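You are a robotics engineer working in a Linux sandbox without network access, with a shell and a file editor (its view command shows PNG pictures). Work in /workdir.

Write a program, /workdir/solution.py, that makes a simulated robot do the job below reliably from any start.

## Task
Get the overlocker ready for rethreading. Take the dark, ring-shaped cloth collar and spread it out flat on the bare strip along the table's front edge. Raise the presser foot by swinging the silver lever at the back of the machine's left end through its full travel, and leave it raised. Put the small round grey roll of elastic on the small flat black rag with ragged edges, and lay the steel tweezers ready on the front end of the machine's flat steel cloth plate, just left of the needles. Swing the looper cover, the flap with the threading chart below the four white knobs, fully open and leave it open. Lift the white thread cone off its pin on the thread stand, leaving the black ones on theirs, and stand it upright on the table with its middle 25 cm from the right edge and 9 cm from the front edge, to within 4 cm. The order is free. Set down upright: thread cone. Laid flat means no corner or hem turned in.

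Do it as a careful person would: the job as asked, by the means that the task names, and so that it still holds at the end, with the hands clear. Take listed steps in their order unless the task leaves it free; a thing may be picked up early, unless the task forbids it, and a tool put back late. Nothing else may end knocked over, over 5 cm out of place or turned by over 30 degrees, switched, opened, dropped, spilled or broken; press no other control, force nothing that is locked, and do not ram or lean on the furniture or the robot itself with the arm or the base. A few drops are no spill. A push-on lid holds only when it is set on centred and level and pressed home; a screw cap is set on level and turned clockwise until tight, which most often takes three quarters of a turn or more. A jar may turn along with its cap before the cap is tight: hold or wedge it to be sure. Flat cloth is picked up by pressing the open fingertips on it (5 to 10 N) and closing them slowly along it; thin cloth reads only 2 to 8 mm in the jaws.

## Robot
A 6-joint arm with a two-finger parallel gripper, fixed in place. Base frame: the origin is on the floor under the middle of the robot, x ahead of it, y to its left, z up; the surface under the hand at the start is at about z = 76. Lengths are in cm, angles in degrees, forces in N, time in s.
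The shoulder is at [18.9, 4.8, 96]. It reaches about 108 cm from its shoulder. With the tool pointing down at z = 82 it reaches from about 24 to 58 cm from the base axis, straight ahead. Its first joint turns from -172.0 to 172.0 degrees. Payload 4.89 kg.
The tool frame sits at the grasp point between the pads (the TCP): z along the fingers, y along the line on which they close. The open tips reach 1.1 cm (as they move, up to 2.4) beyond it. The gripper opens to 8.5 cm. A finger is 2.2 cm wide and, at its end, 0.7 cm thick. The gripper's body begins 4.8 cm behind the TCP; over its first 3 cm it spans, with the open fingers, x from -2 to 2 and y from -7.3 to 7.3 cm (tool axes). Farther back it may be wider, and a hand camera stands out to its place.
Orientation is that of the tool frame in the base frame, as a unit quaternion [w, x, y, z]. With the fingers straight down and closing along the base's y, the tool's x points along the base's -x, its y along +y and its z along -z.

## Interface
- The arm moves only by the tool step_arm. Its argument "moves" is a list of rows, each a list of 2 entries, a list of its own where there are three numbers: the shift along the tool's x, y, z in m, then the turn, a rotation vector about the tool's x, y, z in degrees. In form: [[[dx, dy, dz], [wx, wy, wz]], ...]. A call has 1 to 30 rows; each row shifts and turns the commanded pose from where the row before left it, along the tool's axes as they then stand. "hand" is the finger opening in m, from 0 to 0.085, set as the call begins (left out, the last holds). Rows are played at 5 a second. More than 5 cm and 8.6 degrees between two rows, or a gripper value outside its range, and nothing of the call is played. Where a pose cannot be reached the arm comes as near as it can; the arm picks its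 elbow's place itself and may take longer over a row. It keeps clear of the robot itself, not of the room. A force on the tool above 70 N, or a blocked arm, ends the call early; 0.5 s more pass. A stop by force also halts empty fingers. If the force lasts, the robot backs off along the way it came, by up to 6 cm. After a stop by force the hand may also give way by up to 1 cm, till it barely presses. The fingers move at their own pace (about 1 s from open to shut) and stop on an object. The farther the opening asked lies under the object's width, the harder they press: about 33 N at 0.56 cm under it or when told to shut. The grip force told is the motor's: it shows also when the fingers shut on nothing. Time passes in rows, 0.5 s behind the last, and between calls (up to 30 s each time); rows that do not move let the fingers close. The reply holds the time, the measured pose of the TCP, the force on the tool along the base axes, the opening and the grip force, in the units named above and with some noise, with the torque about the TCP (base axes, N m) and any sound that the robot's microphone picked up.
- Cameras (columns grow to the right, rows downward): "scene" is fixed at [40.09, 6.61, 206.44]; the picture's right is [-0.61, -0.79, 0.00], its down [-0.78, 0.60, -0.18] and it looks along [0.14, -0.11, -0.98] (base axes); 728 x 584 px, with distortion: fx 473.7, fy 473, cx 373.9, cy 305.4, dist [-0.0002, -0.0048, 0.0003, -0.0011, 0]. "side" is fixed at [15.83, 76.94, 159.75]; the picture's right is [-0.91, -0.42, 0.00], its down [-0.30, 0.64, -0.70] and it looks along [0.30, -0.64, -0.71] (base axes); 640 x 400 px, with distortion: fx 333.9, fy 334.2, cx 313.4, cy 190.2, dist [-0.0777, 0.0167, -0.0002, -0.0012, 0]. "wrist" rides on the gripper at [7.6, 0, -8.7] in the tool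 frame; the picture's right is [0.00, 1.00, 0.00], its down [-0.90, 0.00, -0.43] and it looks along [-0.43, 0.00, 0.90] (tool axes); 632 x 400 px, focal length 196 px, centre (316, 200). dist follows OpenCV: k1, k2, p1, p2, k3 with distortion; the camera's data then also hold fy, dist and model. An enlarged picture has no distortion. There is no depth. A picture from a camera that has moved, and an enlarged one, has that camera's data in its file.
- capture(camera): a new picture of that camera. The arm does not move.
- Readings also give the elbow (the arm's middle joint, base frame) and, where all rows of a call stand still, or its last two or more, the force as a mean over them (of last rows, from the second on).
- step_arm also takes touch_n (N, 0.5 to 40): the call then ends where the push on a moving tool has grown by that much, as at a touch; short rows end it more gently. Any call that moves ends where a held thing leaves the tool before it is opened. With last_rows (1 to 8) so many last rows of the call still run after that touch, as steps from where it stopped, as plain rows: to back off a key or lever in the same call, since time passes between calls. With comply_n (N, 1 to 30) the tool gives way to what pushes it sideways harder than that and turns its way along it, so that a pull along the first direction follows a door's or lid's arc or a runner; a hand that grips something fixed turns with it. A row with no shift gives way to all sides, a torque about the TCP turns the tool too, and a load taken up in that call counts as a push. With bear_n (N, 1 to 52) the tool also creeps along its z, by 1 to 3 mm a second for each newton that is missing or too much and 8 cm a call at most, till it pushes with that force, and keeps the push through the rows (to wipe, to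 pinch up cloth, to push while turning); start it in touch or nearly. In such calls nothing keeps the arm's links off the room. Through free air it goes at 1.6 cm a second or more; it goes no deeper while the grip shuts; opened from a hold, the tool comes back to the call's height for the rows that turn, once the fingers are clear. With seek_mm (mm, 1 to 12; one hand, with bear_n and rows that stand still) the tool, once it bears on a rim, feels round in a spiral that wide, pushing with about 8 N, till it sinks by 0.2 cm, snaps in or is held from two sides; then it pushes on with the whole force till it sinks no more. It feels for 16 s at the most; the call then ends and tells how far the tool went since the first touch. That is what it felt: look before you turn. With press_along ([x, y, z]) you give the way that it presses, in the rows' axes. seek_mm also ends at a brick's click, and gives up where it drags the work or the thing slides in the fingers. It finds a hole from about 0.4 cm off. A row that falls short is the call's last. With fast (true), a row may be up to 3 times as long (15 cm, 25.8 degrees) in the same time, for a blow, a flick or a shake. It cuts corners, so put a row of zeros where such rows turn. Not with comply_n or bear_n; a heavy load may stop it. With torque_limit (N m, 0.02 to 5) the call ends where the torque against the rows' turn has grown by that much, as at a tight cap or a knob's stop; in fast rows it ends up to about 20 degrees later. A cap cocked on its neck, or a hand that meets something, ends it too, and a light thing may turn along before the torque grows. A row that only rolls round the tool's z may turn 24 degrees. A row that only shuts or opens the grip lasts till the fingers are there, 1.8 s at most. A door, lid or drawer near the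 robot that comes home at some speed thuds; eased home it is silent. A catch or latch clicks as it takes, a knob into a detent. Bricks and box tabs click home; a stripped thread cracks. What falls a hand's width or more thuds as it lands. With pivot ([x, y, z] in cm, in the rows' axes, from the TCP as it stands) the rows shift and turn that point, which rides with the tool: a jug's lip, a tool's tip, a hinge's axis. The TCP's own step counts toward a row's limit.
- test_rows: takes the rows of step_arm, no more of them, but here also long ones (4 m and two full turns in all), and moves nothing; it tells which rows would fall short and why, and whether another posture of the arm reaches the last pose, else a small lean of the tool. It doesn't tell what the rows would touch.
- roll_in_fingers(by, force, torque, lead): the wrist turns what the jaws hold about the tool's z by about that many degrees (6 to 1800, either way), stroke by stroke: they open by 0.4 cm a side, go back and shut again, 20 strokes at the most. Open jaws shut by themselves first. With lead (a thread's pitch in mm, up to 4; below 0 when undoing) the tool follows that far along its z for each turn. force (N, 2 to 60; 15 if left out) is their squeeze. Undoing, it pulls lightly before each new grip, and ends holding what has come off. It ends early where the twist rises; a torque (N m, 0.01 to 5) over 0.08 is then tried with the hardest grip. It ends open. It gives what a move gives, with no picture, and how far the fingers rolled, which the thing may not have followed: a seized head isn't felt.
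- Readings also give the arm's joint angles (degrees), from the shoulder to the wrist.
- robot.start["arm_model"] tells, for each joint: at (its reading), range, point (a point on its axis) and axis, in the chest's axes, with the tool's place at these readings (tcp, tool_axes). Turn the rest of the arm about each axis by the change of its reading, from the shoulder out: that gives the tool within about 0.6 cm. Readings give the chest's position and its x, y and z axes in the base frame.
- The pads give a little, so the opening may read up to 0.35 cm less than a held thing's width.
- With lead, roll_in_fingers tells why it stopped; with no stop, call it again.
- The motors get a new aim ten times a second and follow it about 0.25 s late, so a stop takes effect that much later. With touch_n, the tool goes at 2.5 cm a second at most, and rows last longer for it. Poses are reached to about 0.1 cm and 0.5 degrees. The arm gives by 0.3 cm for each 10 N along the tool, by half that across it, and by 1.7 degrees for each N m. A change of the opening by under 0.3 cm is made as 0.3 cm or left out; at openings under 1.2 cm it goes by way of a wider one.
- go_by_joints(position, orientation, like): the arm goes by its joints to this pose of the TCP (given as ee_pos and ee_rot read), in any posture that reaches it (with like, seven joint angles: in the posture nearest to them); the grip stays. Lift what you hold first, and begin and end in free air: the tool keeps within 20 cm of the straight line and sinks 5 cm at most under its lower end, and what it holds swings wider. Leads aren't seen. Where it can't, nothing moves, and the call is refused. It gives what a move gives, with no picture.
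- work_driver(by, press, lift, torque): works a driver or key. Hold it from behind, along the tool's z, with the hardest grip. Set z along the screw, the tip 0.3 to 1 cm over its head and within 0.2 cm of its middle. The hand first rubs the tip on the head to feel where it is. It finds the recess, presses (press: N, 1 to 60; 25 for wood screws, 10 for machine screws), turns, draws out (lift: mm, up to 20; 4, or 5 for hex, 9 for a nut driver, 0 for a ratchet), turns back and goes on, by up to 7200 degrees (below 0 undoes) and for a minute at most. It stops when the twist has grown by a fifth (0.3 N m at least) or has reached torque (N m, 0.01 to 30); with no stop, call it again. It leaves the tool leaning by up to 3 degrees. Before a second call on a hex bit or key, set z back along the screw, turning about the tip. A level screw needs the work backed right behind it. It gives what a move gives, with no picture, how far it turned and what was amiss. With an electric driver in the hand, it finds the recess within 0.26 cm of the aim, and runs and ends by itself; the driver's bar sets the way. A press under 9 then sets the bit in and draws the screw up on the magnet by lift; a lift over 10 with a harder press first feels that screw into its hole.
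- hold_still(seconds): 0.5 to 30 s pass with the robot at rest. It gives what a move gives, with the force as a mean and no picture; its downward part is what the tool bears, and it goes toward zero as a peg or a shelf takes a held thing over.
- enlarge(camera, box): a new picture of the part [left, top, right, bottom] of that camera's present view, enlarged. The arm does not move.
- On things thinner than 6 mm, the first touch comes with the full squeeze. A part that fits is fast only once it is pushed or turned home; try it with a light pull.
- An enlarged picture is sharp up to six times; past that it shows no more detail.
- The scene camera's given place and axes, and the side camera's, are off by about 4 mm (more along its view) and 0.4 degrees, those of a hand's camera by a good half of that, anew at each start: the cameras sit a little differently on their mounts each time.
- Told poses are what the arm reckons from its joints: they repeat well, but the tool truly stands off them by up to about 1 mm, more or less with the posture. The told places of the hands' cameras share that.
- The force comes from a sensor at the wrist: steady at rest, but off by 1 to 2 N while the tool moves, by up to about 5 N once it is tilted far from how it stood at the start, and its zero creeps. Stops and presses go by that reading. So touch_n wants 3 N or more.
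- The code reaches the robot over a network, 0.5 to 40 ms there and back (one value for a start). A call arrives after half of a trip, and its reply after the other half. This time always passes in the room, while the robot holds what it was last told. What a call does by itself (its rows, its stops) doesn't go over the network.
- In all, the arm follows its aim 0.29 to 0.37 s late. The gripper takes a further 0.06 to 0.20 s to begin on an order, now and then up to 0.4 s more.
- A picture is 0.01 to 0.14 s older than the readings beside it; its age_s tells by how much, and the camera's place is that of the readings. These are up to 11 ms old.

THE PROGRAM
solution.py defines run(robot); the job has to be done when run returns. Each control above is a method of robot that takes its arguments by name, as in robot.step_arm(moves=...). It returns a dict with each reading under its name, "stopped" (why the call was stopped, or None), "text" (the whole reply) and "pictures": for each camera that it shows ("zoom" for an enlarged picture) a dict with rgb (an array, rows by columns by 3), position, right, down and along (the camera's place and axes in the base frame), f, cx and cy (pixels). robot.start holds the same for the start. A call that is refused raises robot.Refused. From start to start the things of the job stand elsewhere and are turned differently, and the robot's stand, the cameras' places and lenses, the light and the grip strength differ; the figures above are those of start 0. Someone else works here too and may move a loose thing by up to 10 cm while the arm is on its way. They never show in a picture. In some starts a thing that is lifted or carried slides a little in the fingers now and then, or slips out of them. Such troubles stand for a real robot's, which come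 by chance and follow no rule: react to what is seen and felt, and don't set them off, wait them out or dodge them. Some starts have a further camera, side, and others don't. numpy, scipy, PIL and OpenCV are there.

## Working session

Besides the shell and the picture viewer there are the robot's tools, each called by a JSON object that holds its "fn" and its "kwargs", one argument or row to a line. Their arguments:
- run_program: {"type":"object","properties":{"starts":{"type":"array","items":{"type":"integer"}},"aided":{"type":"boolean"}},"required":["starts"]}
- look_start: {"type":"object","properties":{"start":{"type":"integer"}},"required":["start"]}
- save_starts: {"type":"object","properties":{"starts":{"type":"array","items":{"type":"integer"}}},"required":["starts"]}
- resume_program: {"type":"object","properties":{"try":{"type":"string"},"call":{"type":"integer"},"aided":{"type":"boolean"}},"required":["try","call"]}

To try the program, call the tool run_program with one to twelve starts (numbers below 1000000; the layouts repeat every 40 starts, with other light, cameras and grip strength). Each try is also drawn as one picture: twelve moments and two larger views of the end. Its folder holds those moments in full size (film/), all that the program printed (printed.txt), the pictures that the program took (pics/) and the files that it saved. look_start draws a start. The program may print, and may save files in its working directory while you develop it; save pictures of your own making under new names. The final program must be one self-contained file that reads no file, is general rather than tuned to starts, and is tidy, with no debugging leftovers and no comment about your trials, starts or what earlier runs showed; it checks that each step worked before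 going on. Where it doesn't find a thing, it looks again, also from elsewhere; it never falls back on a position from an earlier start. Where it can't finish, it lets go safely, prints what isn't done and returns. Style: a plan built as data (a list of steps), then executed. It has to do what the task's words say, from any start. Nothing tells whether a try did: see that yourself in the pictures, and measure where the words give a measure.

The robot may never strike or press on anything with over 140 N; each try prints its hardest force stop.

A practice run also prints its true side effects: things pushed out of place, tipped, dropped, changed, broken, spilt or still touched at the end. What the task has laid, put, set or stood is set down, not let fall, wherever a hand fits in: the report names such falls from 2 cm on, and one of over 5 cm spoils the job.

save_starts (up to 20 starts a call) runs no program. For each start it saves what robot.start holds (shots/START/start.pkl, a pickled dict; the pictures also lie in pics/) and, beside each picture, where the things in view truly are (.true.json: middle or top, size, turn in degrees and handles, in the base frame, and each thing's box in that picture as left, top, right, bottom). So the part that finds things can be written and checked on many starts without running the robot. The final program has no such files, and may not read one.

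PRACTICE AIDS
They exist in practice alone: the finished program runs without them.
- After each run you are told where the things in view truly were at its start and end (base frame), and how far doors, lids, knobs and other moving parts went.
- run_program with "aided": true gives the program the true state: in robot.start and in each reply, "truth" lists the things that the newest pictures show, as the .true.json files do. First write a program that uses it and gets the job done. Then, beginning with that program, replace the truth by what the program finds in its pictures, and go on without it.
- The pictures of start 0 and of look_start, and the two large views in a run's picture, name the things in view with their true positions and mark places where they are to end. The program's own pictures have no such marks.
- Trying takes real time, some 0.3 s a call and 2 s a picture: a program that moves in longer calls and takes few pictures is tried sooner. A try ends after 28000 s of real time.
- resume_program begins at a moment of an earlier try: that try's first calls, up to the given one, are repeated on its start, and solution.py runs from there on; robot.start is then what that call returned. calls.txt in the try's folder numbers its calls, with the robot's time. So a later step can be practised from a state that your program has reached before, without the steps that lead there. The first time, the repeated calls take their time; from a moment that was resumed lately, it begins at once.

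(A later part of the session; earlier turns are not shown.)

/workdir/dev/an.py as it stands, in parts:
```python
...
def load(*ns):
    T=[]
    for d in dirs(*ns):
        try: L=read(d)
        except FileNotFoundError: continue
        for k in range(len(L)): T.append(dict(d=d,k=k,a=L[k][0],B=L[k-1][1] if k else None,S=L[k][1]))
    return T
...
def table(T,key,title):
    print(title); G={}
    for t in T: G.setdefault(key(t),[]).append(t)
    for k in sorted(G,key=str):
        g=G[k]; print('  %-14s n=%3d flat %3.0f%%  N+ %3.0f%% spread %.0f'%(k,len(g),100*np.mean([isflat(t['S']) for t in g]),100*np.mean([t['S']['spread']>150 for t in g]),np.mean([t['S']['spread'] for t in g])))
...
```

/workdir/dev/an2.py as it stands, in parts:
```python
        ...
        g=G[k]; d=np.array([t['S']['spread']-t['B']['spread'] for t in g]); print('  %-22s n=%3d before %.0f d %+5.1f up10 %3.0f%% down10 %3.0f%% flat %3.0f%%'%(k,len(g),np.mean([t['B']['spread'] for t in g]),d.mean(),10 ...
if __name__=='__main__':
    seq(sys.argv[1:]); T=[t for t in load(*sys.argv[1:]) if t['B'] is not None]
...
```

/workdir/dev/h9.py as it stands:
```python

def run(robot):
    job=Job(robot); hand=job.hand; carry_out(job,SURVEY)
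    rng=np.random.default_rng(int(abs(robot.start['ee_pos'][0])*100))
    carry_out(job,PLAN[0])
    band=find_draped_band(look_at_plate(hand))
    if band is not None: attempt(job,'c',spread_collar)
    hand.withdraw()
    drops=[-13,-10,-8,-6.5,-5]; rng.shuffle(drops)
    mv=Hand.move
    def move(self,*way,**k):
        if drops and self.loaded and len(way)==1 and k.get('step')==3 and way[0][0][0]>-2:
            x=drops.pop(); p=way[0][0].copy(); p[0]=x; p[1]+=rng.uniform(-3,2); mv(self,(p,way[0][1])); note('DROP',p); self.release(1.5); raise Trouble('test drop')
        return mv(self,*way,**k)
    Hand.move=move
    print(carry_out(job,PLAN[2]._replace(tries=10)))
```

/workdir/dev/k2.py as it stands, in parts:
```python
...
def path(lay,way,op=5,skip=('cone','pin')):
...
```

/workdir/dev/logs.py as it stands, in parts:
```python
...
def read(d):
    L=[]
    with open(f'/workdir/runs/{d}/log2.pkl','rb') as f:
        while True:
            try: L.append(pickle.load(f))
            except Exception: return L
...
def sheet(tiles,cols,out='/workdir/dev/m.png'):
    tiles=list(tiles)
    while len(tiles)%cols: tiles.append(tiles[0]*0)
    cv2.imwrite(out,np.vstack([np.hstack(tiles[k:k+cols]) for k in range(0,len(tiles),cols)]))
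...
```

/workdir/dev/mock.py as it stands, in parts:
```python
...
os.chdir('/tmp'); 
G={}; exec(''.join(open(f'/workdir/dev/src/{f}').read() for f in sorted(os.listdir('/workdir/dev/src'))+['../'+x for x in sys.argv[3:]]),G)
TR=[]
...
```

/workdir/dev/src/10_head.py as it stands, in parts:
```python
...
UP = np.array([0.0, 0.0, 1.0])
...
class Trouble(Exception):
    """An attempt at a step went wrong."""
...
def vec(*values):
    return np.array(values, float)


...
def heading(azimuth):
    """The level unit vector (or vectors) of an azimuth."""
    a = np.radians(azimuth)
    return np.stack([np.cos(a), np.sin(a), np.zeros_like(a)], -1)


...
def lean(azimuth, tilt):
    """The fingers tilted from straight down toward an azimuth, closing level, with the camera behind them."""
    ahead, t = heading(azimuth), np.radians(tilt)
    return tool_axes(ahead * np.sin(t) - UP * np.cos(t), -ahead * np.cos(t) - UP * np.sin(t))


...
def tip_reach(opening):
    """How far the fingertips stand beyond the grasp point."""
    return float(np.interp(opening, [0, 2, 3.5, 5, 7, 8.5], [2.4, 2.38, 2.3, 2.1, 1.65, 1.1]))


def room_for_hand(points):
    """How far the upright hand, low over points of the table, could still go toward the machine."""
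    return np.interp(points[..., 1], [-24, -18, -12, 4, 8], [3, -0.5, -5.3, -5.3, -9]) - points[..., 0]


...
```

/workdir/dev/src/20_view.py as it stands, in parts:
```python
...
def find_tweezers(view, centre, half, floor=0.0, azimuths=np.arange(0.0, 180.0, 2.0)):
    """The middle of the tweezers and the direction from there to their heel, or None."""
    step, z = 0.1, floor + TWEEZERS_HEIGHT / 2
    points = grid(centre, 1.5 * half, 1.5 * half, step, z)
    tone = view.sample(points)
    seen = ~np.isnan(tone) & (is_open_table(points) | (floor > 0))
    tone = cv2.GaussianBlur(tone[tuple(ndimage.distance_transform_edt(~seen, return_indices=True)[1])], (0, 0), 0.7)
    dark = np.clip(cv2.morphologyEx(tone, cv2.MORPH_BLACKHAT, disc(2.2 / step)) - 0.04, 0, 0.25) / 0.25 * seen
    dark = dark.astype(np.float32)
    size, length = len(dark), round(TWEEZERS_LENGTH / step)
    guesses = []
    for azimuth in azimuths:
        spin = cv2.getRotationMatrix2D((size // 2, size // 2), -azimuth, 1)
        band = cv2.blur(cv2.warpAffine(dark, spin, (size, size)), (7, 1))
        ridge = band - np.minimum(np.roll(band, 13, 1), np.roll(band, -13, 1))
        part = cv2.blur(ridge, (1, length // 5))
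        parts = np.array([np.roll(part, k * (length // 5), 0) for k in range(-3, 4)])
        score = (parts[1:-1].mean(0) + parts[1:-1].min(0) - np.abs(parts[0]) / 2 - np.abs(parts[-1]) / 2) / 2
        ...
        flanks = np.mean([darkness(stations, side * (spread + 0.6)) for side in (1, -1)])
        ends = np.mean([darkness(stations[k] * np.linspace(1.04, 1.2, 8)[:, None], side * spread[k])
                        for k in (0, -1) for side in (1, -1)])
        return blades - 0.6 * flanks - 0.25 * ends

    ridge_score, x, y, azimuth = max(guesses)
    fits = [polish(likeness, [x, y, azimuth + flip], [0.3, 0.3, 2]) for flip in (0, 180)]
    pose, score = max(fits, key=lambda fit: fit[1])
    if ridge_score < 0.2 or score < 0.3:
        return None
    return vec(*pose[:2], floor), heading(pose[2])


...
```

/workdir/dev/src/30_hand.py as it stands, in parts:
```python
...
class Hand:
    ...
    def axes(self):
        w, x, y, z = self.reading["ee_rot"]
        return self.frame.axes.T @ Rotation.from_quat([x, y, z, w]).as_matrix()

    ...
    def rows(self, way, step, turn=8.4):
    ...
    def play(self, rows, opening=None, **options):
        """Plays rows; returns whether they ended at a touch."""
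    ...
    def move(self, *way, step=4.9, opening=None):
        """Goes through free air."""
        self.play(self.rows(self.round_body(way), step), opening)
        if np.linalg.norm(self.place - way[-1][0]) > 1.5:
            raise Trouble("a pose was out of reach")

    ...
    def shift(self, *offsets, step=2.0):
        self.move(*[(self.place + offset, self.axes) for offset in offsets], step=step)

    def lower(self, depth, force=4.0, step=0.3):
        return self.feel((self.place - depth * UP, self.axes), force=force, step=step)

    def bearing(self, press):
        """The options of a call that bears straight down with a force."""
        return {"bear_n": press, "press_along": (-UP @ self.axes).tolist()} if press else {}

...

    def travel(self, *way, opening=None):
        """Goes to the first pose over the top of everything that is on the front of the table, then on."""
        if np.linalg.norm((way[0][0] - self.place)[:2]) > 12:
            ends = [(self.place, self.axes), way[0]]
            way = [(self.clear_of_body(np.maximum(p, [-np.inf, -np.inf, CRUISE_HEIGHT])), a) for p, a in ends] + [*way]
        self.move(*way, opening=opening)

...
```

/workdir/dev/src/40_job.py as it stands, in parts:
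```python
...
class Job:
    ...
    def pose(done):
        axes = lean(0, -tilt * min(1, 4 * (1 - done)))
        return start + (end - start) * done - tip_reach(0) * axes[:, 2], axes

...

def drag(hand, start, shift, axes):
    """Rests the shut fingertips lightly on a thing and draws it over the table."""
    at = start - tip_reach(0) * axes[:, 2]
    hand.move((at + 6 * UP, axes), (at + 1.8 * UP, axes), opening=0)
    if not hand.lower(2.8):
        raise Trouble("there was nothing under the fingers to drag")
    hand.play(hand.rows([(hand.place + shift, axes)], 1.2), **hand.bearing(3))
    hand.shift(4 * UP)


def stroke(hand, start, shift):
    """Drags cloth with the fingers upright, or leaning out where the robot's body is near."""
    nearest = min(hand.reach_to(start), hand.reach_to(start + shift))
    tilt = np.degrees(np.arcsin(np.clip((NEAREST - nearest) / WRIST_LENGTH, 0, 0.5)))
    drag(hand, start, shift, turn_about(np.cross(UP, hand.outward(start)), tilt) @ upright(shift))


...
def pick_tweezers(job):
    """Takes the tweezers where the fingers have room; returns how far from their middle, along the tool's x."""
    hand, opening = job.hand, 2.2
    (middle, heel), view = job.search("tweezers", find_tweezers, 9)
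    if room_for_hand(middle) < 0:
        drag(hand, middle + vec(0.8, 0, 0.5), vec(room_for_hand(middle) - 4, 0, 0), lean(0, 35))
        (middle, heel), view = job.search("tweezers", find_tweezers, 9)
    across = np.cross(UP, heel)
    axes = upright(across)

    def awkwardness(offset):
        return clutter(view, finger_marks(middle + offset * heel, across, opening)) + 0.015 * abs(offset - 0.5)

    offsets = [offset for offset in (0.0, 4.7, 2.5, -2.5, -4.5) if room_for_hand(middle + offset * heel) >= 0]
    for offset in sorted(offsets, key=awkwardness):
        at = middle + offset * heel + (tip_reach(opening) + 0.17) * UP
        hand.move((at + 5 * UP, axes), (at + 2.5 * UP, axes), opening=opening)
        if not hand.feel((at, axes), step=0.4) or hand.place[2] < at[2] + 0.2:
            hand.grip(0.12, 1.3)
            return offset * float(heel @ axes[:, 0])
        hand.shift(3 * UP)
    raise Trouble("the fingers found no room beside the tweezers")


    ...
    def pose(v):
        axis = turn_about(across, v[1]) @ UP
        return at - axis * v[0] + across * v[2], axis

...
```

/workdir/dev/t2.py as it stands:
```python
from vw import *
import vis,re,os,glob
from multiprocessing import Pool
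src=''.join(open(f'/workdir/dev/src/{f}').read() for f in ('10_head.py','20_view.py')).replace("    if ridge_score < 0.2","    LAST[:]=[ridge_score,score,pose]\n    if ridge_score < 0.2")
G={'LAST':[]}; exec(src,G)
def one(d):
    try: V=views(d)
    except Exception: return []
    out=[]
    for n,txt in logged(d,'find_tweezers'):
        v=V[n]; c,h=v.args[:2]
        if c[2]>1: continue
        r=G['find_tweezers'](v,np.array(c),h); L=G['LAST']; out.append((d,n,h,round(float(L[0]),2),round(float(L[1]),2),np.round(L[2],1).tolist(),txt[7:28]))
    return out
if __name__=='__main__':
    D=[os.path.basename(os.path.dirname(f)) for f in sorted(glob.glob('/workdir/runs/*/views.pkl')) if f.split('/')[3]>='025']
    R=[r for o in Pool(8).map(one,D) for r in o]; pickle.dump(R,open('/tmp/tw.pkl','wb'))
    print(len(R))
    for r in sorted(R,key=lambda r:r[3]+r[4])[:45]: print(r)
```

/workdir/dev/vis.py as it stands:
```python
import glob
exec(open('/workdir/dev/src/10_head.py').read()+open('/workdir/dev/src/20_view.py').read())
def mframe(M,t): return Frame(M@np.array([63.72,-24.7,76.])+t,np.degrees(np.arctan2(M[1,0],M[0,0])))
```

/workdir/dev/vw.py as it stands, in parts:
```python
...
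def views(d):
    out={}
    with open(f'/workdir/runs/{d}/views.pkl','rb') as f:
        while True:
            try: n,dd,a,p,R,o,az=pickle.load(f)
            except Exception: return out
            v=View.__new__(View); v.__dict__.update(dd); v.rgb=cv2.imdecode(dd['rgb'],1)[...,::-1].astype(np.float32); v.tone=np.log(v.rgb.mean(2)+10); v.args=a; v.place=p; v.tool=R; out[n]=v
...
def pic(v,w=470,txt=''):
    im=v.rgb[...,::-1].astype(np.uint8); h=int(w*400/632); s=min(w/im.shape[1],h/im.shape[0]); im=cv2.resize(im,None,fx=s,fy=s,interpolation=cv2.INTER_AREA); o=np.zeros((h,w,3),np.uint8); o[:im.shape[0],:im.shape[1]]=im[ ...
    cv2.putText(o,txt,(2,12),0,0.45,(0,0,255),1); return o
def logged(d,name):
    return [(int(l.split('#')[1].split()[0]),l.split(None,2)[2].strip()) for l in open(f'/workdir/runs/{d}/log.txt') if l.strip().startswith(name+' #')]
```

```bash
cd /workdir/dev; sed -i 's/        if c\[2\]>1: continue/        if c[2]<1: continue/; s/np.array(c),h); L/np.array(c),7,6.5,np.arange(-18.0, 19.0, 2.0)+57); L/; s/\[:45\]/[:14]/; s/>=.025./>="027"/' t2.py; python t2.py; python - <<'E'
import pickle,numpy as np
R=pickle.load(open('/tmp/tw.pkl','rb')); print(sorted(round(r[3]+r[4],2) for r in R))
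E
```

```text
30
('036_start44', 55, 7.5, 0.34, 0.27, [1.5, 12.8, 38.9], '')
('034_start46', 25, 7.5, 0.57, 0.43, [1.9, 16.2, 71.5], '[ 1.91, 16.17,  6.5 ]')
('037_start84', 31, 7.5, 0.56, 0.53, [2.1, 19.0, 238.6], '[ 2.06, 18.99,  6.5 ]')
('034_start56', 24, 7.5, 0.5, 0.72, [1.5, 17.8, 59.7], '[ 1.5 , 17.78,  6.5 ]')
('034_start47', 25, 7.5, 0.54, 0.74, [2.3, 19.0, 59.2], '[ 2.67, 19.8 ,  6.5 ]')
('034_start56', 12, 7.5, 0.59, 0.74, [1.8, 18.2, 59.8], '[ 1.76, 18.2 ,  6.5 ]')
('034_start44', 60, 7.5, 0.58, 0.82, [1.7, 18.2, 58.5], '[ 1.73, 18.16,  6.5 ]')
('034_start74', 27, 7.5, 0.57, 0.84, [2.0, 18.1, 60.7], '[ 2.  , 18.11,  6.5 ]')
('034_start57', 28, 7.5, 0.56, 0.85, [2.2, 18.1, 59.4], '[ 2.24, 18.14,  6.5 ]')
('034_start155', 32, 7.5, 0.58, 0.84, [1.9, 18.4, 58.0], '[ 1.86, 18.38,  6.5 ]')
('034_start54', 24, 7.5, 0.56, 0.86, [2.0, 18.1, 59.2], '[ 2.04, 18.13,  6.5 ]')
('034_start52', 25, 7.5, 0.55, 0.88, [2.0, 18.3, 59.0], '[ 1.99, 18.34,  6.5 ]')
('037_start30', 49, 7.5, 0.76, 0.69, [2.1, 18.4, 234.2], '[ 2.08, 18.41,  6.5 ]')
('036_start83', 43, 7.5, 0.67, 0.79, [2.3, 18.2, 237.2], '[ 2.34, 18.22,  6.5 ]')
[0.61, 1.0, 1.09, 1.22, 1.28, 1.33, 1.4, 1.41, 1.41, 1.42, 1.42, 1.43, 1.45, 1.46, 1.48, 1.49, 1.49, 1.5, 1.51, 1.51, 1.51, 1.51, 1.53, 1.53, 1.55, 1.57, 1.58, 1.59, 1.59, 1.61]
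```

```bash
cd /workdir/dev; python - <<'E'
def sub(f,a,b,n=1):
    s=open('src/'+f).read(); assert s.count(a)==n,(f,a,s.count(a)); open('src/'+f,'w').write(s.replace(a,b))
J='40_job.py'
sub('20_view.py','''    if ridge_score < 0.2 or score < 0.3:
        return None
    return vec(*pose[:2], floor), heading(pose[2])
''','''    return (vec(*pose[:2], floor), heading(pose[2])) if ridge_score + score > 0.8 else None
''')
s=open('src/'+J).read(); a=s.index('def drag('); b=s.index('def stroke(')
open('src/'+J,'w').write(s[:a]+s[b:])
sub(J,'    drag(hand, start, shift, turn','    hand.drag(start, shift, turn')
sub('30_hand.py','''    def travel(self,''','''    def drag(self, start, shift, axes):
        """Rests the shut fingertips lightly on a point and draws them over the table."""
        at = start - tip_reach(0) * axes[:, 2]
        self.move((at + 6 * UP, axes), (at + 1.8 * UP, axes), opening=0)
        if not self.lower(2.8):
            raise Trouble("there was nothing under the fingers to drag")
        self.play(self.rows([(self.place + shift, axes)], 1.2), **self.bearing(3))
        self.shift(4 * UP)

    def travel(self,''')
sub(J,'''    if room_for_hand(middle) < 0:
        drag(hand, middle + vec(0.8, 0, 0.5), vec(room_for_hand(middle) - 4, 0, 0), lean(0, 35))
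''','''    if max(room_for_hand(middle + side * 2.5 * heel) for side in (1, -1)) < 0:
        hand.drag(middle + vec(2.6, 0, 0.6), vec(room_for_hand(middle) - 5, 0, 0), lean(0, 35))
''')
sub(J,'''    """Takes the tweezers where the fingers have room; returns how far from their middle, along the tool's x."""
''','''    """Takes the tweezers where the fingers have room, raking them out first if they lie close to the machine.

    Returns how far from their middle they are held, along the tool's x.
    """
''')
E
sed -i 's/^    carry_out(job,PLAN\[0\])$//; s/drops=\[-13,-10,-8,-6.5,-5\]/drops=[-9,-7,-6,-5,-4]/' h9.py; ./build.sh devlog.py h9.py; python mock.py 1 | tail -2
```

```text
Not done: raise the presser foot; open the looper cover
calls 218
```

{"fn": "run_program", "kwargs": {
  "starts": [6,30,3]
}}

```text
start 6: the program ran to its end; ended at 266 s after 146 calls; force stops 2, the hardest at 85 N; side effects: tweezers was dropped, not set down; tweezers was let fall 9 cm into its place; picture: runs/038_start6/film.png
truly, at the start (base frame, cm): collar middle [68.3, -6.9, 80.2], its own corners [[66.8, -4.3, 76.1], [65.1, -11.4, 77.1], [71.8, -11.6, 82.6], [73.8, -2.6, 76.3]], 67% lying open; sewing table front top [40.5, -14.0, 76.0], turned -90.0 degrees; foot lifter lever middle [88.0, -10.2, 95.0], turned to -0.0 degrees (shut 0.0, open 40.0); elastic roll middle [48.2, -33.4, 76.6], turned -60.0 degrees; rag middle [65.2, -52.3, 76.2], its own corners [[63.2, -43.6, 76.1], [60.3, -58.9, 76.2], [70.9, -59.8, 76.1], [69.4, -45.1, 76.1]], 100% lying open; tweezers middle [62.2, -32.4, 76.4], turned -82.0 degrees; cloth plate top [71.0, -12.0, 82.5], turned -90.0 degrees; looper cover middle [71.7, -28.4, 84.5], turned to -0.0 degrees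 (shut 0.0, open 80.0); part-used thread cone middle [83.2, -62.4, 98.4], turned -30.0 degrees; lamp head middle [70.2, -17.2, 108.6], turned to 0.0 degrees (shut -50.0, open 50.0); machine thread middle [75.8, -43.5, 106.5]; lower looper tension knob middle [70.8, -34.5, 93.7], turned to 0.0 degrees (shut -120.0, open 120.0); upper looper tension knob middle [70.8, -31.3, 93.7], turned to 0.0 degrees (shut -120.0, open 120.0); right needle tension knob middle [70.8, -28.1, 93.7], turned to 0.0 degrees (shut -120.0, open 120.0); left needle tension knob middle [70.8, -24.9, 93.7], turned to 0.0 degrees (shut -120.0, open 120.0); needle magnet middle [75.4, -41.5, 98.8], turned -70.0 degrees
truly, at the end (base frame, cm): collar middle [41.9, 19.4, 76.3], its own corners [[37.5, 25.2, 76.3], [35.7, 13.6, 76.1], [47.0, 14.0, 76.1], [45.5, 29.4, 76.1]], 100% lying open; sewing table front top [40.5, -14.0, 76.0], turned -90.0 degrees; foot lifter lever middle [88.0, -10.2, 95.0], turned to -0.0 degrees (shut 0.0, open 40.0); elastic roll middle [48.2, -33.4, 76.6], turned -60.0 degrees; rag middle [65.2, -52.3, 76.2], its own corners [[63.2, -43.6, 76.1], [60.3, -58.9, 76.2], [70.9, -59.8, 76.1], [69.4, -45.1, 76.1]], 100% lying open; tweezers middle [63.8, -8.9, 76.4], turned -99.0 degrees; cloth plate top [71.0, -12.0, 82.5], turned -90.0 degrees; looper cover middle [71.7, -28.4, 84.5], turned to -0.0 degrees (shut 0.0, open 80.0); part-used thread cone middle [83.2, -62.4, 98.4], turned -30.0 degrees; lamp head middle [70.2, -17.2, 108.6], turned to 0.0 degrees (shut -50.0, open 50.0); left needle tension knob middle [70.8, -24.9, 93.7], turned to 0.0 degrees (shut -120.0, open 120.0); tweezers arm middle [64.4, -8.8, 76.4], turned to -0.0 degrees (shut 0.0, open 4.0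); right needle tension knob middle [70.8, -28.1, 93.7], turned to 0.0 degrees (shut -120.0, open 120.0); foot pressure screw middle [80.8, -16.0, 100.6], turned to 0.0 degrees (shut -180.0, open 180.0); upper looper tension knob middle [70.8, -31.3, 93.7], turned to 0.0 degrees (shut -120.0, open 120.0); cloth trimming middle [67.2, -21.8, 76.6]
truly, parts that move: foot lifter lever turns from 0 (shut) to 40 (open) degrees: -0 at the start, -0 to -0 on the way, -0 at the end; looper cover turns from 0 (shut) to 80 (open) degrees: -0 at the start, -0 to -0 on the way, -0 at the end; lamp head turns from -50 (shut) to 50 (open) degrees: 0 at the start, 0 to 0 on the way, 0 at the end; lower looper tension knob turns from -120 (shut) to 120 (open) degrees: 0 at the start, 0 to 0 on the way, 0 at the end; upper looper tension knob turns from -120 (shut) to 120 (open) degrees: 0 at the start, 0 to 0 on the way, 0 at the end; right needle tension knob turns from -120 (shut) to 120 (open) degrees: 0 at the start, 0 to 0 on the way, 0 at the end; left needle tension knob turns from -120 (shut) to 120 (open) degrees: 0 at the start, 0 to 0 on the way, 0 at the end; needle bar slides from 0 (shut) to 20 (open) mm: 0 at the start, 0 to 0 on the way, 0 at the end
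lay the tweezers on the cloth plate: Trouble('test drop')
lay the tweezers on the cloth plate: Trouble('test drop')
lay the tweezers on the cloth plate: Trouble('test drop')
lay the tweezers on the cloth plate: Trouble('test drop')
lay the tweezers on the cloth plate: Trouble('test drop')
lay the tweezers on the cloth plate: Knock('stopped in row 4: the force on the tool passed its limit at 85 N (the readings are from after the stop); the commanded pose is now the measured one')
lay the tweezers on the cloth plate: Knock('stopped in row 4: the force on the tool passed its limit at 74 N (the readings are from after the stop); the commanded pose is now the measured one')
False

start 30: the program ran to its end; ended at 399 s after 242 calls; force stops 0; side effects: tweezers was dropped, not set down; picture: runs/038_start30/film.png
truly, at the start (base frame, cm): collar middle [63.3, 18.1, 80.2], its own corners [[61.8, 20.7, 76.1], [60.1, 13.6, 77.1], [66.8, 13.4, 82.6], [68.8, 22.4, 76.3]], 67% lying open; sewing table front top [35.5, 11.0, 76.0], turned -90.0 degrees; foot lifter lever middle [83.0, 14.8, 95.0], turned to -0.0 degrees (shut 0.0, open 40.0); elastic roll middle [47.4, -2.1, 76.6], turned -151.0 degrees; rag middle [60.3, -27.3, 76.2], its own corners [[58.2, -18.6, 76.1], [55.3, -33.9, 76.2], [65.9, -34.8, 76.1], [64.4, -20.1, 76.1]], 100% lying open; tweezers middle [54.4, 3.8, 76.4], turned 82.0 degrees; cloth plate top [66.0, 13.0, 82.5], turned -90.0 degrees; looper cover middle [66.7, -3.4, 84.5], turned to -0.0 degrees (shut 0.0, open 80.0); part-used thread cone middle [78.2, -37.4, 98.4], turned -30.0 degrees; machine thread middle [70.8, -18.5, 106.5]; machine thread middle [74.2, -15.7, 106.5]; needle magnet middle [70.4, -16.5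, 98.8], turned -70.0 degrees; machine thread middle [78.0, -9.7, 107.5]; lamp neck middle [74.7, -3.2, 105.2], turned to 0.0 degrees (shut -25.0, open 70.0); lamp button middle [76.7, -15.3, 100.9], slid to -0.0 (shut 0.0, open 0.2); lower looper tension knob middle [65.8, -9.5, 93.7], turned to 0.0 degrees (shut -120.0, open 120.0)
truly, at the end (base frame, cm): collar middle [36.2, 43.2, 76.3], its own corners [[32.0, 49.2, 76.3], [29.9, 37.6, 76.1], [41.3, 37.6, 76.1], [40.2, 53.1, 76.1]], 100% lying open; sewing table front top [35.5, 11.0, 76.0], turned -90.0 degrees; foot lifter lever middle [83.0, 14.8, 95.0], turned to -0.0 degrees (shut 0.0, open 40.0); elastic roll middle [47.4, -2.1, 76.6], turned -151.0 degrees; rag middle [60.3, -27.3, 76.2], its own corners [[58.2, -18.6, 76.1], [55.3, -33.9, 76.2], [65.9, -34.8, 76.1], [64.4, -20.1, 76.1]], 100% lying open; tweezers middle [51.3, 17.5, 76.7], turned 132.0 degrees; cloth plate top [66.0, 13.0, 82.5], turned -90.0 degrees; looper cover middle [66.7, -3.4, 84.5], turned to -0.0 degrees (shut 0.0, open 80.0); part-used thread cone middle [78.2, -37.4, 98.4], turned -30.0 degrees; shirt front piece middle [66.5, 38.0, 76.3], its own corners [[54.1, 49.9, 76.3], [57.5, 26.7, 76.3], [83.1, 31.7, 76.1], [72.7, 47.2, 76.5]], 100% lying open; tweezers arm middle [51.4, 17.4, 76.1], turned to -0.0 degrees (shut 0.0, open 4.0); lamp head middle [65.2, 7.8, 108.6], turned to 0.0 degrees (shut -50.0, open 50.0); half-sewn raglan front middle [82.3, 61.1, 76.3], its own corners [[52.4, 81.4, 73.6], [54.0, 50.0, 76.1], [113.1, 38.2, 76.4], [107.4, 70.2, 76.1]], 99% lying open; needle bar middle [69.1, 8.4, 87.6], slid to 0.0 (shut 0.0, open 2.0)
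truly, parts that move: foot lifter lever turns from 0 (shut) to 40 (open) degrees: -0 at the start, -0 to -0 on the way, -0 at the end; looper cover turns from 0 (shut) to 80 (open) degrees: -0 at the start, -0 to -0 on the way, -0 at the end; lamp neck turns from -25 (shut) to 70 (open) degrees: 0 at the start, 0 to 0 on the way, 0 at the end; lamp button slides from 0 (shut) to 2 (open) mm: -0 at the start, -0 to -0 on the way, -0 at the end; lower looper tension knob turns from -120 (shut) to 120 (open) degrees: 0 at the start, 0 to 0 on the way, 0 at the end; lamp head turns from -50 (shut) to 50 (open) degrees: 0 at the start, 0 to 0 on the way, 0 at the end; left needle tension knob turns from -120 (shut) to 120 (open) degrees: 0 at the start, 0 to 0 on the way, 0 at the end; right needle tension knob turns from -120 (shut) to 120 (open) degrees: 0 at the start, 0 to 0 on the way, 0 at the end
lay the tweezers on the cloth plate: Trouble('stopped in row 11: the held thing left the tool; the commanded pose is now the measured one')
lay the tweezers on the cloth plate: Trouble('test drop')
lay the tweezers on the cloth plate: Trouble('the tweezers was not found')
lay the tweezers on the cloth plate: Trouble('the tweezers was not found')
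lay the tweezers on the cloth plate: Trouble('the tweezers was not found')
lay the tweezers on the cloth plate: Trouble('the tweezers was not found')
lay the tweezers on the cloth plate: Trouble('the tweezers was not found')
lay the tweezers on the cloth plate: Trouble('the tweezers was not found')
lay the tweezers on the cloth plate: Trouble('the tweezers was not found')
lay the tweezers on the cloth plate: Trouble('the tweezers was not found')
False

start 3: the program ran to its end; ended at 114 s after 70 calls; force stops 2, the hardest at 70 N; side effects: tweezers was dropped, not set down; tweezers was let fall 9 cm into its place; picture: runs/038_start3/film.png
truly, at the start (base frame, cm): collar middle [53.1, 36.4, 80.2], its own corners [[50.2, 37.2, 76.1], [54.1, 30.9, 77.1], [59.0, 35.6, 82.6], [54.0, 43.4, 76.3]], 67% lying open; sewing table front top [38.5, 11.7, 76.0], turned -45.0 degrees; foot lifter lever middle [69.4, 48.0, 95.0], turned to -0.0 degrees (shut 0.0, open 40.0); elastic roll middle [59.7, -2.7, 76.6], turned -62.0 degrees; rag middle [83.1, 2.1, 76.2], its own corners [[75.5, 6.8, 76.1], [84.3, -6.0, 76.2], [92.5, 0.8, 76.1], [81.0, 10.2, 76.1]], 100% lying open; tweezers middle [61.1, 7.3, 76.4], turned 121.0 degrees; cloth plate top [58.7, 34.7, 82.5], turned -45.0 degrees; looper cover middle [70.7, 23.6, 84.5], turned to -0.0 degrees (shut 0.0, open 80.0); part-used thread cone middle [103.0, 7.7, 98.4], turned 15.0 degrees
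truly, at the end (base frame, cm): collar middle [16.0, 34.9, 76.5], its own corners [[9.5, 36.6, 76.2], [15.8, 26.8, 76.1], [17.8, 32.0, 76.1], [13.3, 44.9, 76.1]], 100% lying open; sewing table front top [38.5, 11.7, 76.0], turned -45.0 degrees; foot lifter lever middle [69.4, 48.0, 95.0], turned to -0.0 degrees (shut 0.0, open 40.0); elastic roll middle [59.7, -2.7, 76.6], turned -62.0 degrees; rag middle [83.1, 2.1, 76.2], its own corners [[75.5, 6.8, 76.1], [84.3, -6.0, 76.2], [92.5, 0.8, 76.1], [81.0, 10.2, 76.1]], 100% lying open; tweezers middle [49.7, 34.9, 76.4], turned 124.0 degrees; cloth plate top [58.7, 34.7, 82.5], turned -45.0 degrees; looper cover middle [70.7, 23.6, 84.5], turned to -0.0 degrees (shut 0.0, open 80.0); part-used thread cone middle [103.0, 7.7, 98.4], turned 15.0 degrees; lamp head middle [61.8, 30.4, 108.6], turned to 0.0 degrees (shut -50.0, open 50.0); tweezers arm middle [50.3, 35.0, 76.4], turned to -0.0 degrees (shut 0.0, open 4.0); needle bar middle [64.1, 33.6, 87.6], slid to 0.0 (shut 0.0, open 2.0); left needle tension knob middle [67.6, 25.4, 93.7], turned to 0.0 degrees (shut -120.0, open 120.0); right needle tension knob middle [69.9, 23.1, 93.7], turned to 0.0 degrees (shut -120.0, open 120.0); foot pressure screw middle [68.4, 38.8, 100.6], turned to 0.0 degrees (shut -180.0, open 180.0); cloth trimming middle [62.9, 25.1, 76.6]
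truly, parts that move: foot lifter lever turns from 0 (shut) to 40 (open) degrees: -0 at the start, -0 to -0 on the way, -0 at the end; looper cover turns from 0 (shut) to 80 (open) degrees: -0 at the start, -0 to -0 on the way, -0 at the end; lower looper tension knob turns from -120 (shut) to 120 (open) degrees: 0 at the start, 0 to 0 on the way, 0 at the end; upper looper tension knob turns from -120 (shut) to 120 (open) degrees: 0 at the start, 0 to 0 on the way, 0 at the end; right needle tension knob turns from -120 (shut) to 120 (open) degrees: 0 at the start, 0 to 0 on the way, 0 at the end; lamp button slides from 0 (shut) to 2 (open) mm: -0 at the start, -0 to -0 on the way, -0 at the end; needle bar slides from 0 (shut) to 20 (open) mm: 0 at the start, 0 to 0 on the way, 0 at the end; lamp head turns from -50 (shut) to 50 (open) degrees: 0 at the start, 0 to 0 on the way, 0 at the end
lay the tweezers on the cloth plate: Trouble('test drop')
lay the tweezers on the cloth plate: Knock('stopped in row 4: the force on the tool passed its limit at 70 N (the readings are from after the stop); the commanded pose is now the measured one')
lay the tweezers on the cloth plate: Knock('stopped in row 4: the force on the tool passed its limit at 70 N (the readings are from after the stop); the commanded pose is now the measured one')
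False
```

```bash
cd /workdir; for s in 6 30 3; do echo == $s; awk '/STEP lay the tw/{f=1} f' runs/038_start$s/log.txt | grep -E "find_tw|pick_tw|DROP|bear_n|passed|left the" | grep -v None$ | sed 's/stopped in row/@/; s/the force on the tool changed.*//; s/array//g; s/   */ /g; s/{.touch_n.: 4.0}/T/' | cut -c1-120 | tail -32; done; cd dev; cat > t1.py <<'E'
from vw import *
W=views('038_start30'); V=views('038_start3'); U=views('038_start6')
L=[n for n,t in logged('038_start30','find_tweezers')]
sheet([pic(W[n],420,'30:'+str(n)) for n in L[1:8]]+[pic(V[max(V)],420,'3'),pic(U[max(U)],420,'6')],3)
E
python t1.py
```

```text
== 6
 find_tweezers #6 (([-7. , -2.72, 0. ]), ([-0.16, 0.99, 0. ]))
 find_tweezers #7 (([-7.04, -2.75, 0. ]), ([-0.16, 0.99, 0. ]))
 pick_tweezers #7 4.7
DROP [-6. 22.72 11.49]
 find_tweezers #9 (([-8.52, 16.43, 0. ]), ([-0.61, -0.79, 0. ]))
 find_tweezers #10 (([-7.53, 17.88, 0. ]), ([-0.62, -0.79, 0. ]))
 pick_tweezers #10 2.5
DROP [-7. 21.78 11.56]
 find_tweezers #11 (([-7.41, 21.77, 0. ]), ([0.59, 0.81, 0. ]))
 find_tweezers #12 (([-7.43, 21.45, 0. ]), ([-0.49, -0.87, 0. ]))
 play 6 None {'bear_n': 3} [-12.55 21.47 2.6 ] F [2.7, 0.3, 4.4] op 0.0 t 133.5 
 find_tweezers #13 (([-13.71, 22.68, 0. ]), ([-0.29, 0.96, 0. ]))
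 find_tweezers #14 (([-13.83, 23.43, 0. ]), ([-0.29, 0.96, 0. ]))
 pick_tweezers #14 0.0
DROP [-9. 20.12 11.63]
 find_tweezers #15 (([-7.86, 20.71, 0. ]), ([0.55, 0.84, 0. ]))
 find_tweezers #16 (([-7.82, 20.59, 0. ]), ([0.55, 0.84, 0. ]))
 pick_tweezers #16 2.5
DROP [-5. 21.88 11.56]
 find_tweezers #17 (([-10.03, 22.85, 0. ]), ([-0.44, 0.9 , 0. ]))
 find_tweezers #18 (([-9.25, 21.15, 0. ]), ([-0.46, 0.89, 0. ]))
 pick_tweezers #18 0.0
DROP [-4. 19.28 11.63]
 find_tweezers #19 (([-4.86, 20.93, 0. ]), ([0.17, 0.99, 0. ]))
 find_tweezers #20 (([-4.91, 20.84, 0. ]), ([0.16, 0.99, 0. ]))
 play 4 0 [-4.45 20.83 7.9 ] F [-15.9, 0.1, 4.5] op 0.0 t 243.7 @ 4: the force on the tool passed its limit at 85 N (the
 find_tweezers #21 (([-4.8 , 20.98, 0. ]), ([0.17, 0.99, 0. ]))
 find_tweezers #22 (([-4.91, 20.83, 0. ]), ([0.16, 0.99, 0. ]))
 play 4 0 [-3.99 20.78 8.2 ] F [-3.9, 0.5, 5.0] op 0.0 t 257.3 @ 4: the force on the tool passed its limit at 74 N (the 
== 30
 find_tweezers #6 (([-9.15, 8.42, 0. ]), ([-0.15, -0.99, 0. ]))
 find_tweezers #7 (([-9.17, 8.45, 0. ]), ([-0.14, -0.99, 0. ]))
 pick_tweezers #7 0.0
 play 21 None [-17.93 13.99 6.03] F [0.1, -0.7, -0.3] op 0.0 t 68.2 @ 11: the held thing left the tool; the commanded po
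 find_tweezers #8 (([-16.45, 16.61, 0. ]), ([-0.83, -0.55, 0. ]))
 find_tweezers #9 (([-17.75, 15.89, 0. ]), ([-0.84, -0.54, 0. ]))
 pick_tweezers #9 0.0
DROP [-4. 18.87 11.63]
 find_tweezers #10 (([-7.08, 25.83, 0. ]), ([-0.04, -1. , 0. ]))
 find_tweezers #11 (([-7.22, 23.96, 0. ]), ([ 0., -1., 0.]))
 play 6 None {'bear_n': 3} [-12.67 24.01 2.59] F [3.7, 2.5, 4.2] op 0.0 t 121.2 
 find_tweezers #17 (([-20.11, -45.24, 0. ]), ([1. , 0.03, 0. ]))
 find_tweezers #66 (([-19.7 , -45.23, 0. ]), ([1. , 0.03, 0. ]))
== 3
 find_tweezers #6 (([-15.38, -3.46, 0. ]), ([-0.25, -0.97, 0. ]))
 find_tweezers #7 (([-15.35, -3.47, 0. ]), ([-0.25, -0.97, 0. ]))
 pick_tweezers #7 0.0
DROP [-4. 20.71 11.63]
 find_tweezers #11 (([-3.99, 24.23, 0. ]), ([-0.2 , -0.98, 0. ]))
 find_tweezers #12 (([-3.93, 24.19, 0. ]), ([-0.2 , -0.98, 0. ]))
 play 4 0 [-3.19 24.12 8.83] F [3.5, -1.6, -0.2] op 0.0 t 92.9 @ 4: the force on the tool passed its limit at 70 N (the 
 find_tweezers #13 (([-3.97, 24.22, 0. ]), ([-0.2 , -0.98, 0. ]))
 find_tweezers #14 (([-3.98, 24.24, 0. ]), ([-0.2 , -0.98, 0. ]))
 play 4 0 [-3.24 24.12 8.81] F [3.3, -1.9, 0.4] op 0.0 t 105.6 @ 4: the force on the tool passed its limit at 70 N (the 
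```

View /workdir/dev/m.png

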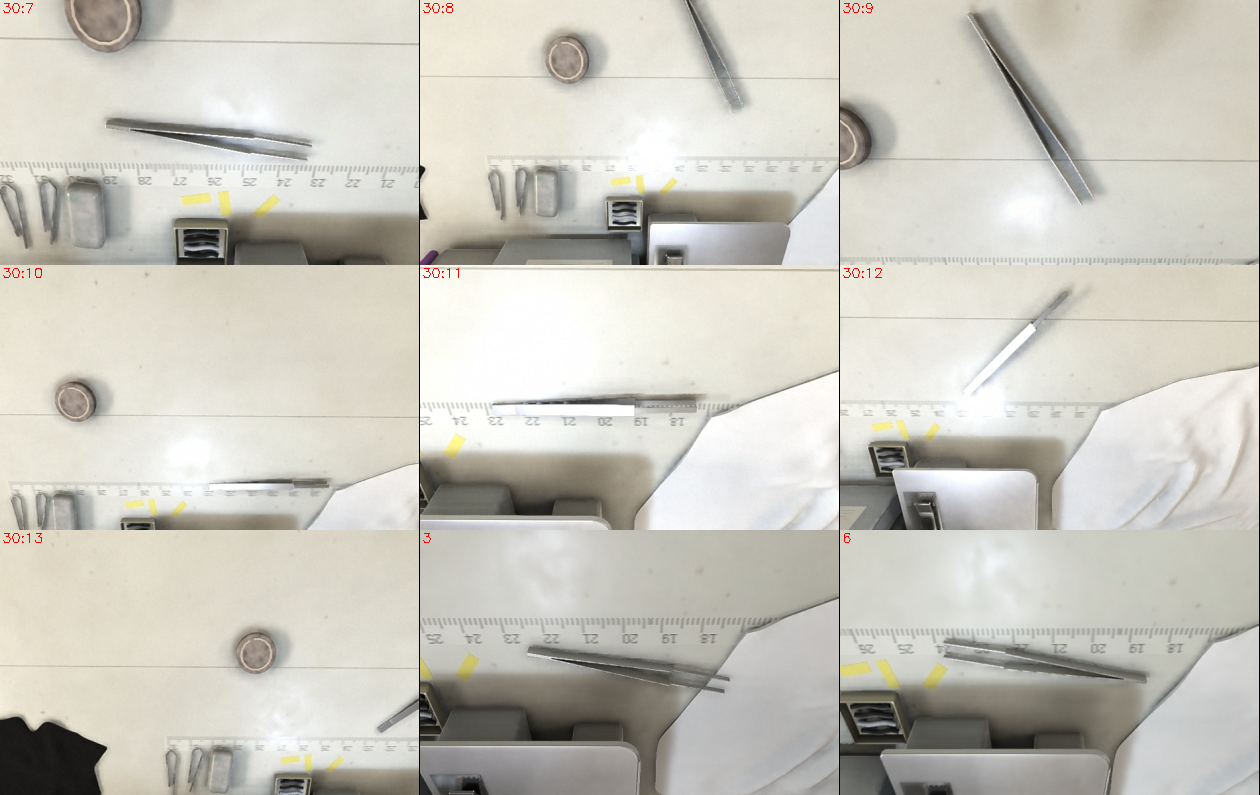

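```bash
cd /workdir/dev; cat > t2.py <<'E'
from vw import *
import vis,re,os,glob
from multiprocessing import Pool
src=''.join(open(f'/workdir/dev/src/{f}').read() for f in ('10_head.py','20_view.py')).replace("    return (vec(*pose[:2], floor)","    LAST[:]=[ridge_score,score,pose]\n    return (vec(*pose[:2], floor)")
src2=src.replace("    dark = dark.astype(np.float32)\n","""    glare = np.clip(tone - cv2.medianBlur((40 * tone).astype(np.uint8), 25) / 40 - 0.05, 0, 0.08) / 0.08 * seen
    dark = np.maximum(dark, glare).astype(np.float32)
""")
G={'LAST':[]}; exec(src,G); H={'LAST':[]}; exec(src2,H)
def one(d):
    try: V=views(d)
    except Exception: return []
    out=[]
    for n,txt in logged(d,'find_tweezers')[:30]:
        v=V[n]; c,h=v.args[:2]; o=[d[1:].replace('start',''),n,h]
        if c[0]>7: continue
        for g in (G,H):
            r=g['find_tweezers'](v,np.array(c),h) if c[2]<1 else g['find_tweezers'](v,np.array(c),7,6.5,np.arange(-18.0, 19.0, 2.0)+57)
            L=g['LAST']; o+=[round(float(L[0]+L[1]),2),np.round(L[2],1).tolist()]
        out.append(o)
    return out
if __name__=='__main__':
    D=[os.path.basename(os.path.dirname(f)) for f in sorted(glob.glob('/workdir/runs/*/views.pkl')) if f.split('/')[3]>='034']
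    R=[r for o in Pool(8).map(one,D) for r in o]; pickle.dump(R,open('/tmp/tw.pkl','wb'))
    print(len(R))
    for r in sorted(R,key=lambda r:r[3]):
        if 0.55<max(r[3],r[5]) and (min(r[3],r[5])<0.95 or np.hypot(r[4][0]-r[6][0],r[4][1]-r[6][1])>0.5): print(*r)
E
time python t2.py
```

```text
211
37_6 16 14 0.47 [-2.5, -18.4, 222.2] 0.56 [-2.7, -19.1, 101.6]
37_35 15 14 0.51 [-5.1, -24.8, 96.1] 0.61 [-4.8, -25.4, 98.0]
38_30 26 14 0.55 [-19.3, -45.0, 179.9] 0.57 [-19.3, -45.0, 180.1]
37_6 13 9 0.56 [-3.4, -3.3, 312.6] 0.65 [-2.8, -2.8, 133.1]
37_6 14 14 0.58 [-1.7, 4.3, 98.7] 0.53 [-2.4, -18.8, 281.6]
36_44 55 7.5 0.61 [1.5, 12.8, 38.9] 0.94 [-3.3, 15.6, 261.2]
38_30 34 14 0.66 [-19.4, -45.2, 1.2] 0.65 [-19.4, -45.0, 179.7]
38_30 24 14 0.7 [-14.0, 24.3, 132.3] 0.79 [-12.7, 22.7, 131.4]
38_30 15 14 0.74 [-13.5, 23.8, 132.4] 0.77 [-13.4, 23.9, 136.0]
38_30 32 14 0.75 [-13.5, 23.8, 132.4] 0.96 [-13.6, 24.0, 132.6]
38_30 12 14 0.76 [-13.7, 24.0, 132.3] 0.92 [-13.5, 23.7, 132.5]
38_6 8 14 0.76 [-10.9, 13.1, 52.9] 0.76 [-10.9, 13.1, 52.9]
37_84 13 14 0.82 [-10.7, 14.1, 55.8] 0.53 [-2.3, -20.8, 103.1]
37_6 12 14 0.86 [-10.9, 15.2, 234.1] 0.86 [-10.9, 15.2, 234.1]
38_6 9 14 0.87 [-8.5, 16.4, 232.6] 0.87 [-8.5, 16.4, 232.7]
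38_6 17 14 0.89 [-10.0, 22.9, 116.0] 1.11 [-9.8, 22.2, 114.2]
37_30 29 14 0.91 [-5.2, 23.7, 74.9] 0.98 [-4.7, 23.7, 255.7]
37_30 19 14 0.94 [-5.1, 22.1, 83.3] 1.16 [-5.2, 21.4, 257.7]
37_6 17 14 0.94 [-11.0, 15.0, 233.3] 0.93 [-11.0, 15.0, 233.3]
37_30 27 14 0.95 [-4.6, 25.2, 256.7] 1.16 [-5.1, 21.5, 257.3]
37_30 31 14 0.96 [-5.0, 24.7, 259.7] 1.05 [-4.7, 23.4, 255.0]
34_46 25 7.5 1.0 [1.9, 16.2, 71.5] 1.26 [2.9, 19.2, 60.9]
37_30 23 14 1.0 [-5.0, 23.8, 257.5] 1.11 [-4.7, 23.4, 254.8]
37_30 17 14 1.02 [-4.8, 25.1, 257.1] 1.06 [-4.8, 23.4, 255.3]
38_6 13 14 1.08 [-13.7, 22.7, 106.6] 1.57 [-13.6, 22.0, 104.8]
37_84 31 7.5 1.09 [2.1, 19.0, 238.6] 1.08 [2.8, 20.1, 238.5]
38_6 14 9 1.09 [-13.8, 23.4, 106.6] 1.5 [-13.5, 22.0, 105.7]
37_30 34 9 1.13 [-10.5, 22.5, 272.1] 1.3 [-10.2, 21.8, 96.4]
37_84 21 14 1.13 [-7.1, 19.8, 237.2] 1.38 [-7.1, 18.8, 233.3]
37_84 19 14 1.14 [-13.5, 14.9, 224.4] 1.34 [-13.2, 14.5, 217.8]
36_44 37 9 1.16 [-4.6, 10.9, 136.6] 1.22 [-4.5, 10.4, 311.2]
37_84 20 9 1.17 [-13.7, 14.8, 224.5] 1.4 [-13.1, 14.4, 217.9]
38_6 11 14 1.19 [-7.4, 21.8, 54.1] 1.49 [-7.0, 21.3, 60.8]
34_56 24 7.5 1.23 [1.5, 17.8, 59.7] 1.1 [2.3, 19.1, 60.9]
37_6 23 14 1.26 [-11.1, 18.3, 42.5] 1.43 [-11.0, 17.7, 226.0]
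37_84 23 14 1.27 [-7.4, 19.5, 237.8] 1.4 [-7.0, 19.1, 234.9]
37_35 16 14 1.28 [-6.2, 12.7, 65.8] 0.66 [-3.9, 18.3, 79.1]
38_30 10 14 1.29 [-7.1, 25.8, 267.9] 1.41 [-6.9, 23.9, 91.9]
37_30 24 9 1.32 [-5.7, 22.2, 75.5] 1.44 [-5.3, 21.6, 256.2]
34_56 12 7.5 1.33 [1.8, 18.2, 59.8] 1.16 [2.2, 18.8, 60.8]
34_56 11 9 1.34 [-7.0, -2.0, 283.8] 1.57 [-7.0, -2.6, 98.5]
38_6 12 9 1.35 [-7.4, 21.4, 241.1] 1.43 [-6.9, 21.1, 238.4]
37_30 22 9 1.37 [-5.8, 21.8, 75.5] 1.45 [-5.2, 21.4, 255.5]
37_30 15 14 1.38 [-5.0, 22.5, 81.8] 1.35 [-5.2, 21.9, 80.4]
37_30 30 9 1.38 [-5.7, 21.7, 75.7] 1.45 [-5.2, 21.4, 256.0]
37_84 22 9 1.38 [-7.5, 19.2, 237.6] 1.44 [-7.1, 18.8, 233.4]
34_44 60 7.5 1.4 [1.7, 18.2, 58.5] 1.2 [-3.6, 15.7, 84.5]
37_30 16 9 1.4 [-5.9, 21.7, 75.7] 1.45 [-5.4, 21.5, 255.8]
34_57 28 7.5 1.41 [2.2, 18.1, 59.4] 1.3 [2.8, 19.0, 60.8]
34_74 27 7.5 1.41 [2.0, 18.1, 60.7] 1.24 [2.6, 19.1, 62.3]
34_54 24 7.5 1.42 [2.0, 18.1, 59.2] 1.28 [2.7, 19.1, 60.7]
34_52 25 7.5 1.43 [2.0, 18.3, 59.0] 1.25 [2.4, 18.9, 60.4]
36_83 43 7.5 1.46 [2.3, 18.2, 237.2] 1.29 [2.7, 18.7, 239.6]
34_155 20 7.5 1.48 [1.9, 18.4, 58.3] 1.24 [2.7, 19.5, 59.4]
34_44 126 7.5 1.48 [1.8, 18.3, 58.3] 1.12 [1.4, 17.7, 58.3]
34_47 13 7.5 1.51 [1.9, 18.4, 58.1] 1.26 [2.6, 19.4, 59.3]
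34_74 15 7.5 1.51 [2.1, 18.2, 60.7] 1.35 [2.7, 19.1, 62.2]
36_43 41 7.5 1.51 [2.4, 18.3, 237.9] 1.2 [3.0, 19.1, 240.2]
37_35 32 7.5 1.51 [2.0, 18.5, 234.3] 1.14 [2.6, 19.2, 57.4]
37_84 26 9 1.51 [-6.8, 19.6, 238.1] 1.41 [-7.0, 19.0, 61.6]
38_6 19 14 1.52 [-4.9, 20.9, 80.3] 1.09 [-4.2, 21.3, 86.4]
34_46 13 7.5 1.53 [2.2, 18.2, 59.4] 1.39 [2.8, 18.9, 60.5]
34_52 13 7.5 1.53 [2.0, 18.3, 58.9] 1.35 [2.7, 19.4, 60.5]
38_6 21 14 1.54 [-4.8, 21.0, 80.4] 1.1 [-4.1, 21.4, 86.8]
34_57 16 7.5 1.58 [2.2, 18.1, 59.4] 1.41 [2.8, 18.9, 60.8]
34_54 12 7.5 1.59 [2.0, 18.0, 59.3] 1.37 [2.7, 19.0, 60.8]
38_3 12 9 1.63 [-3.9, 24.2, 258.5] 1.36 [-3.4, 24.3, 265.9]
34_74 14 9 1.65 [-7.0, -2.6, 98.5] 1.49 [-7.0, -1.8, 100.1]
real	1m29.117s
user	2m41.090s
sys	0m7.764s
```

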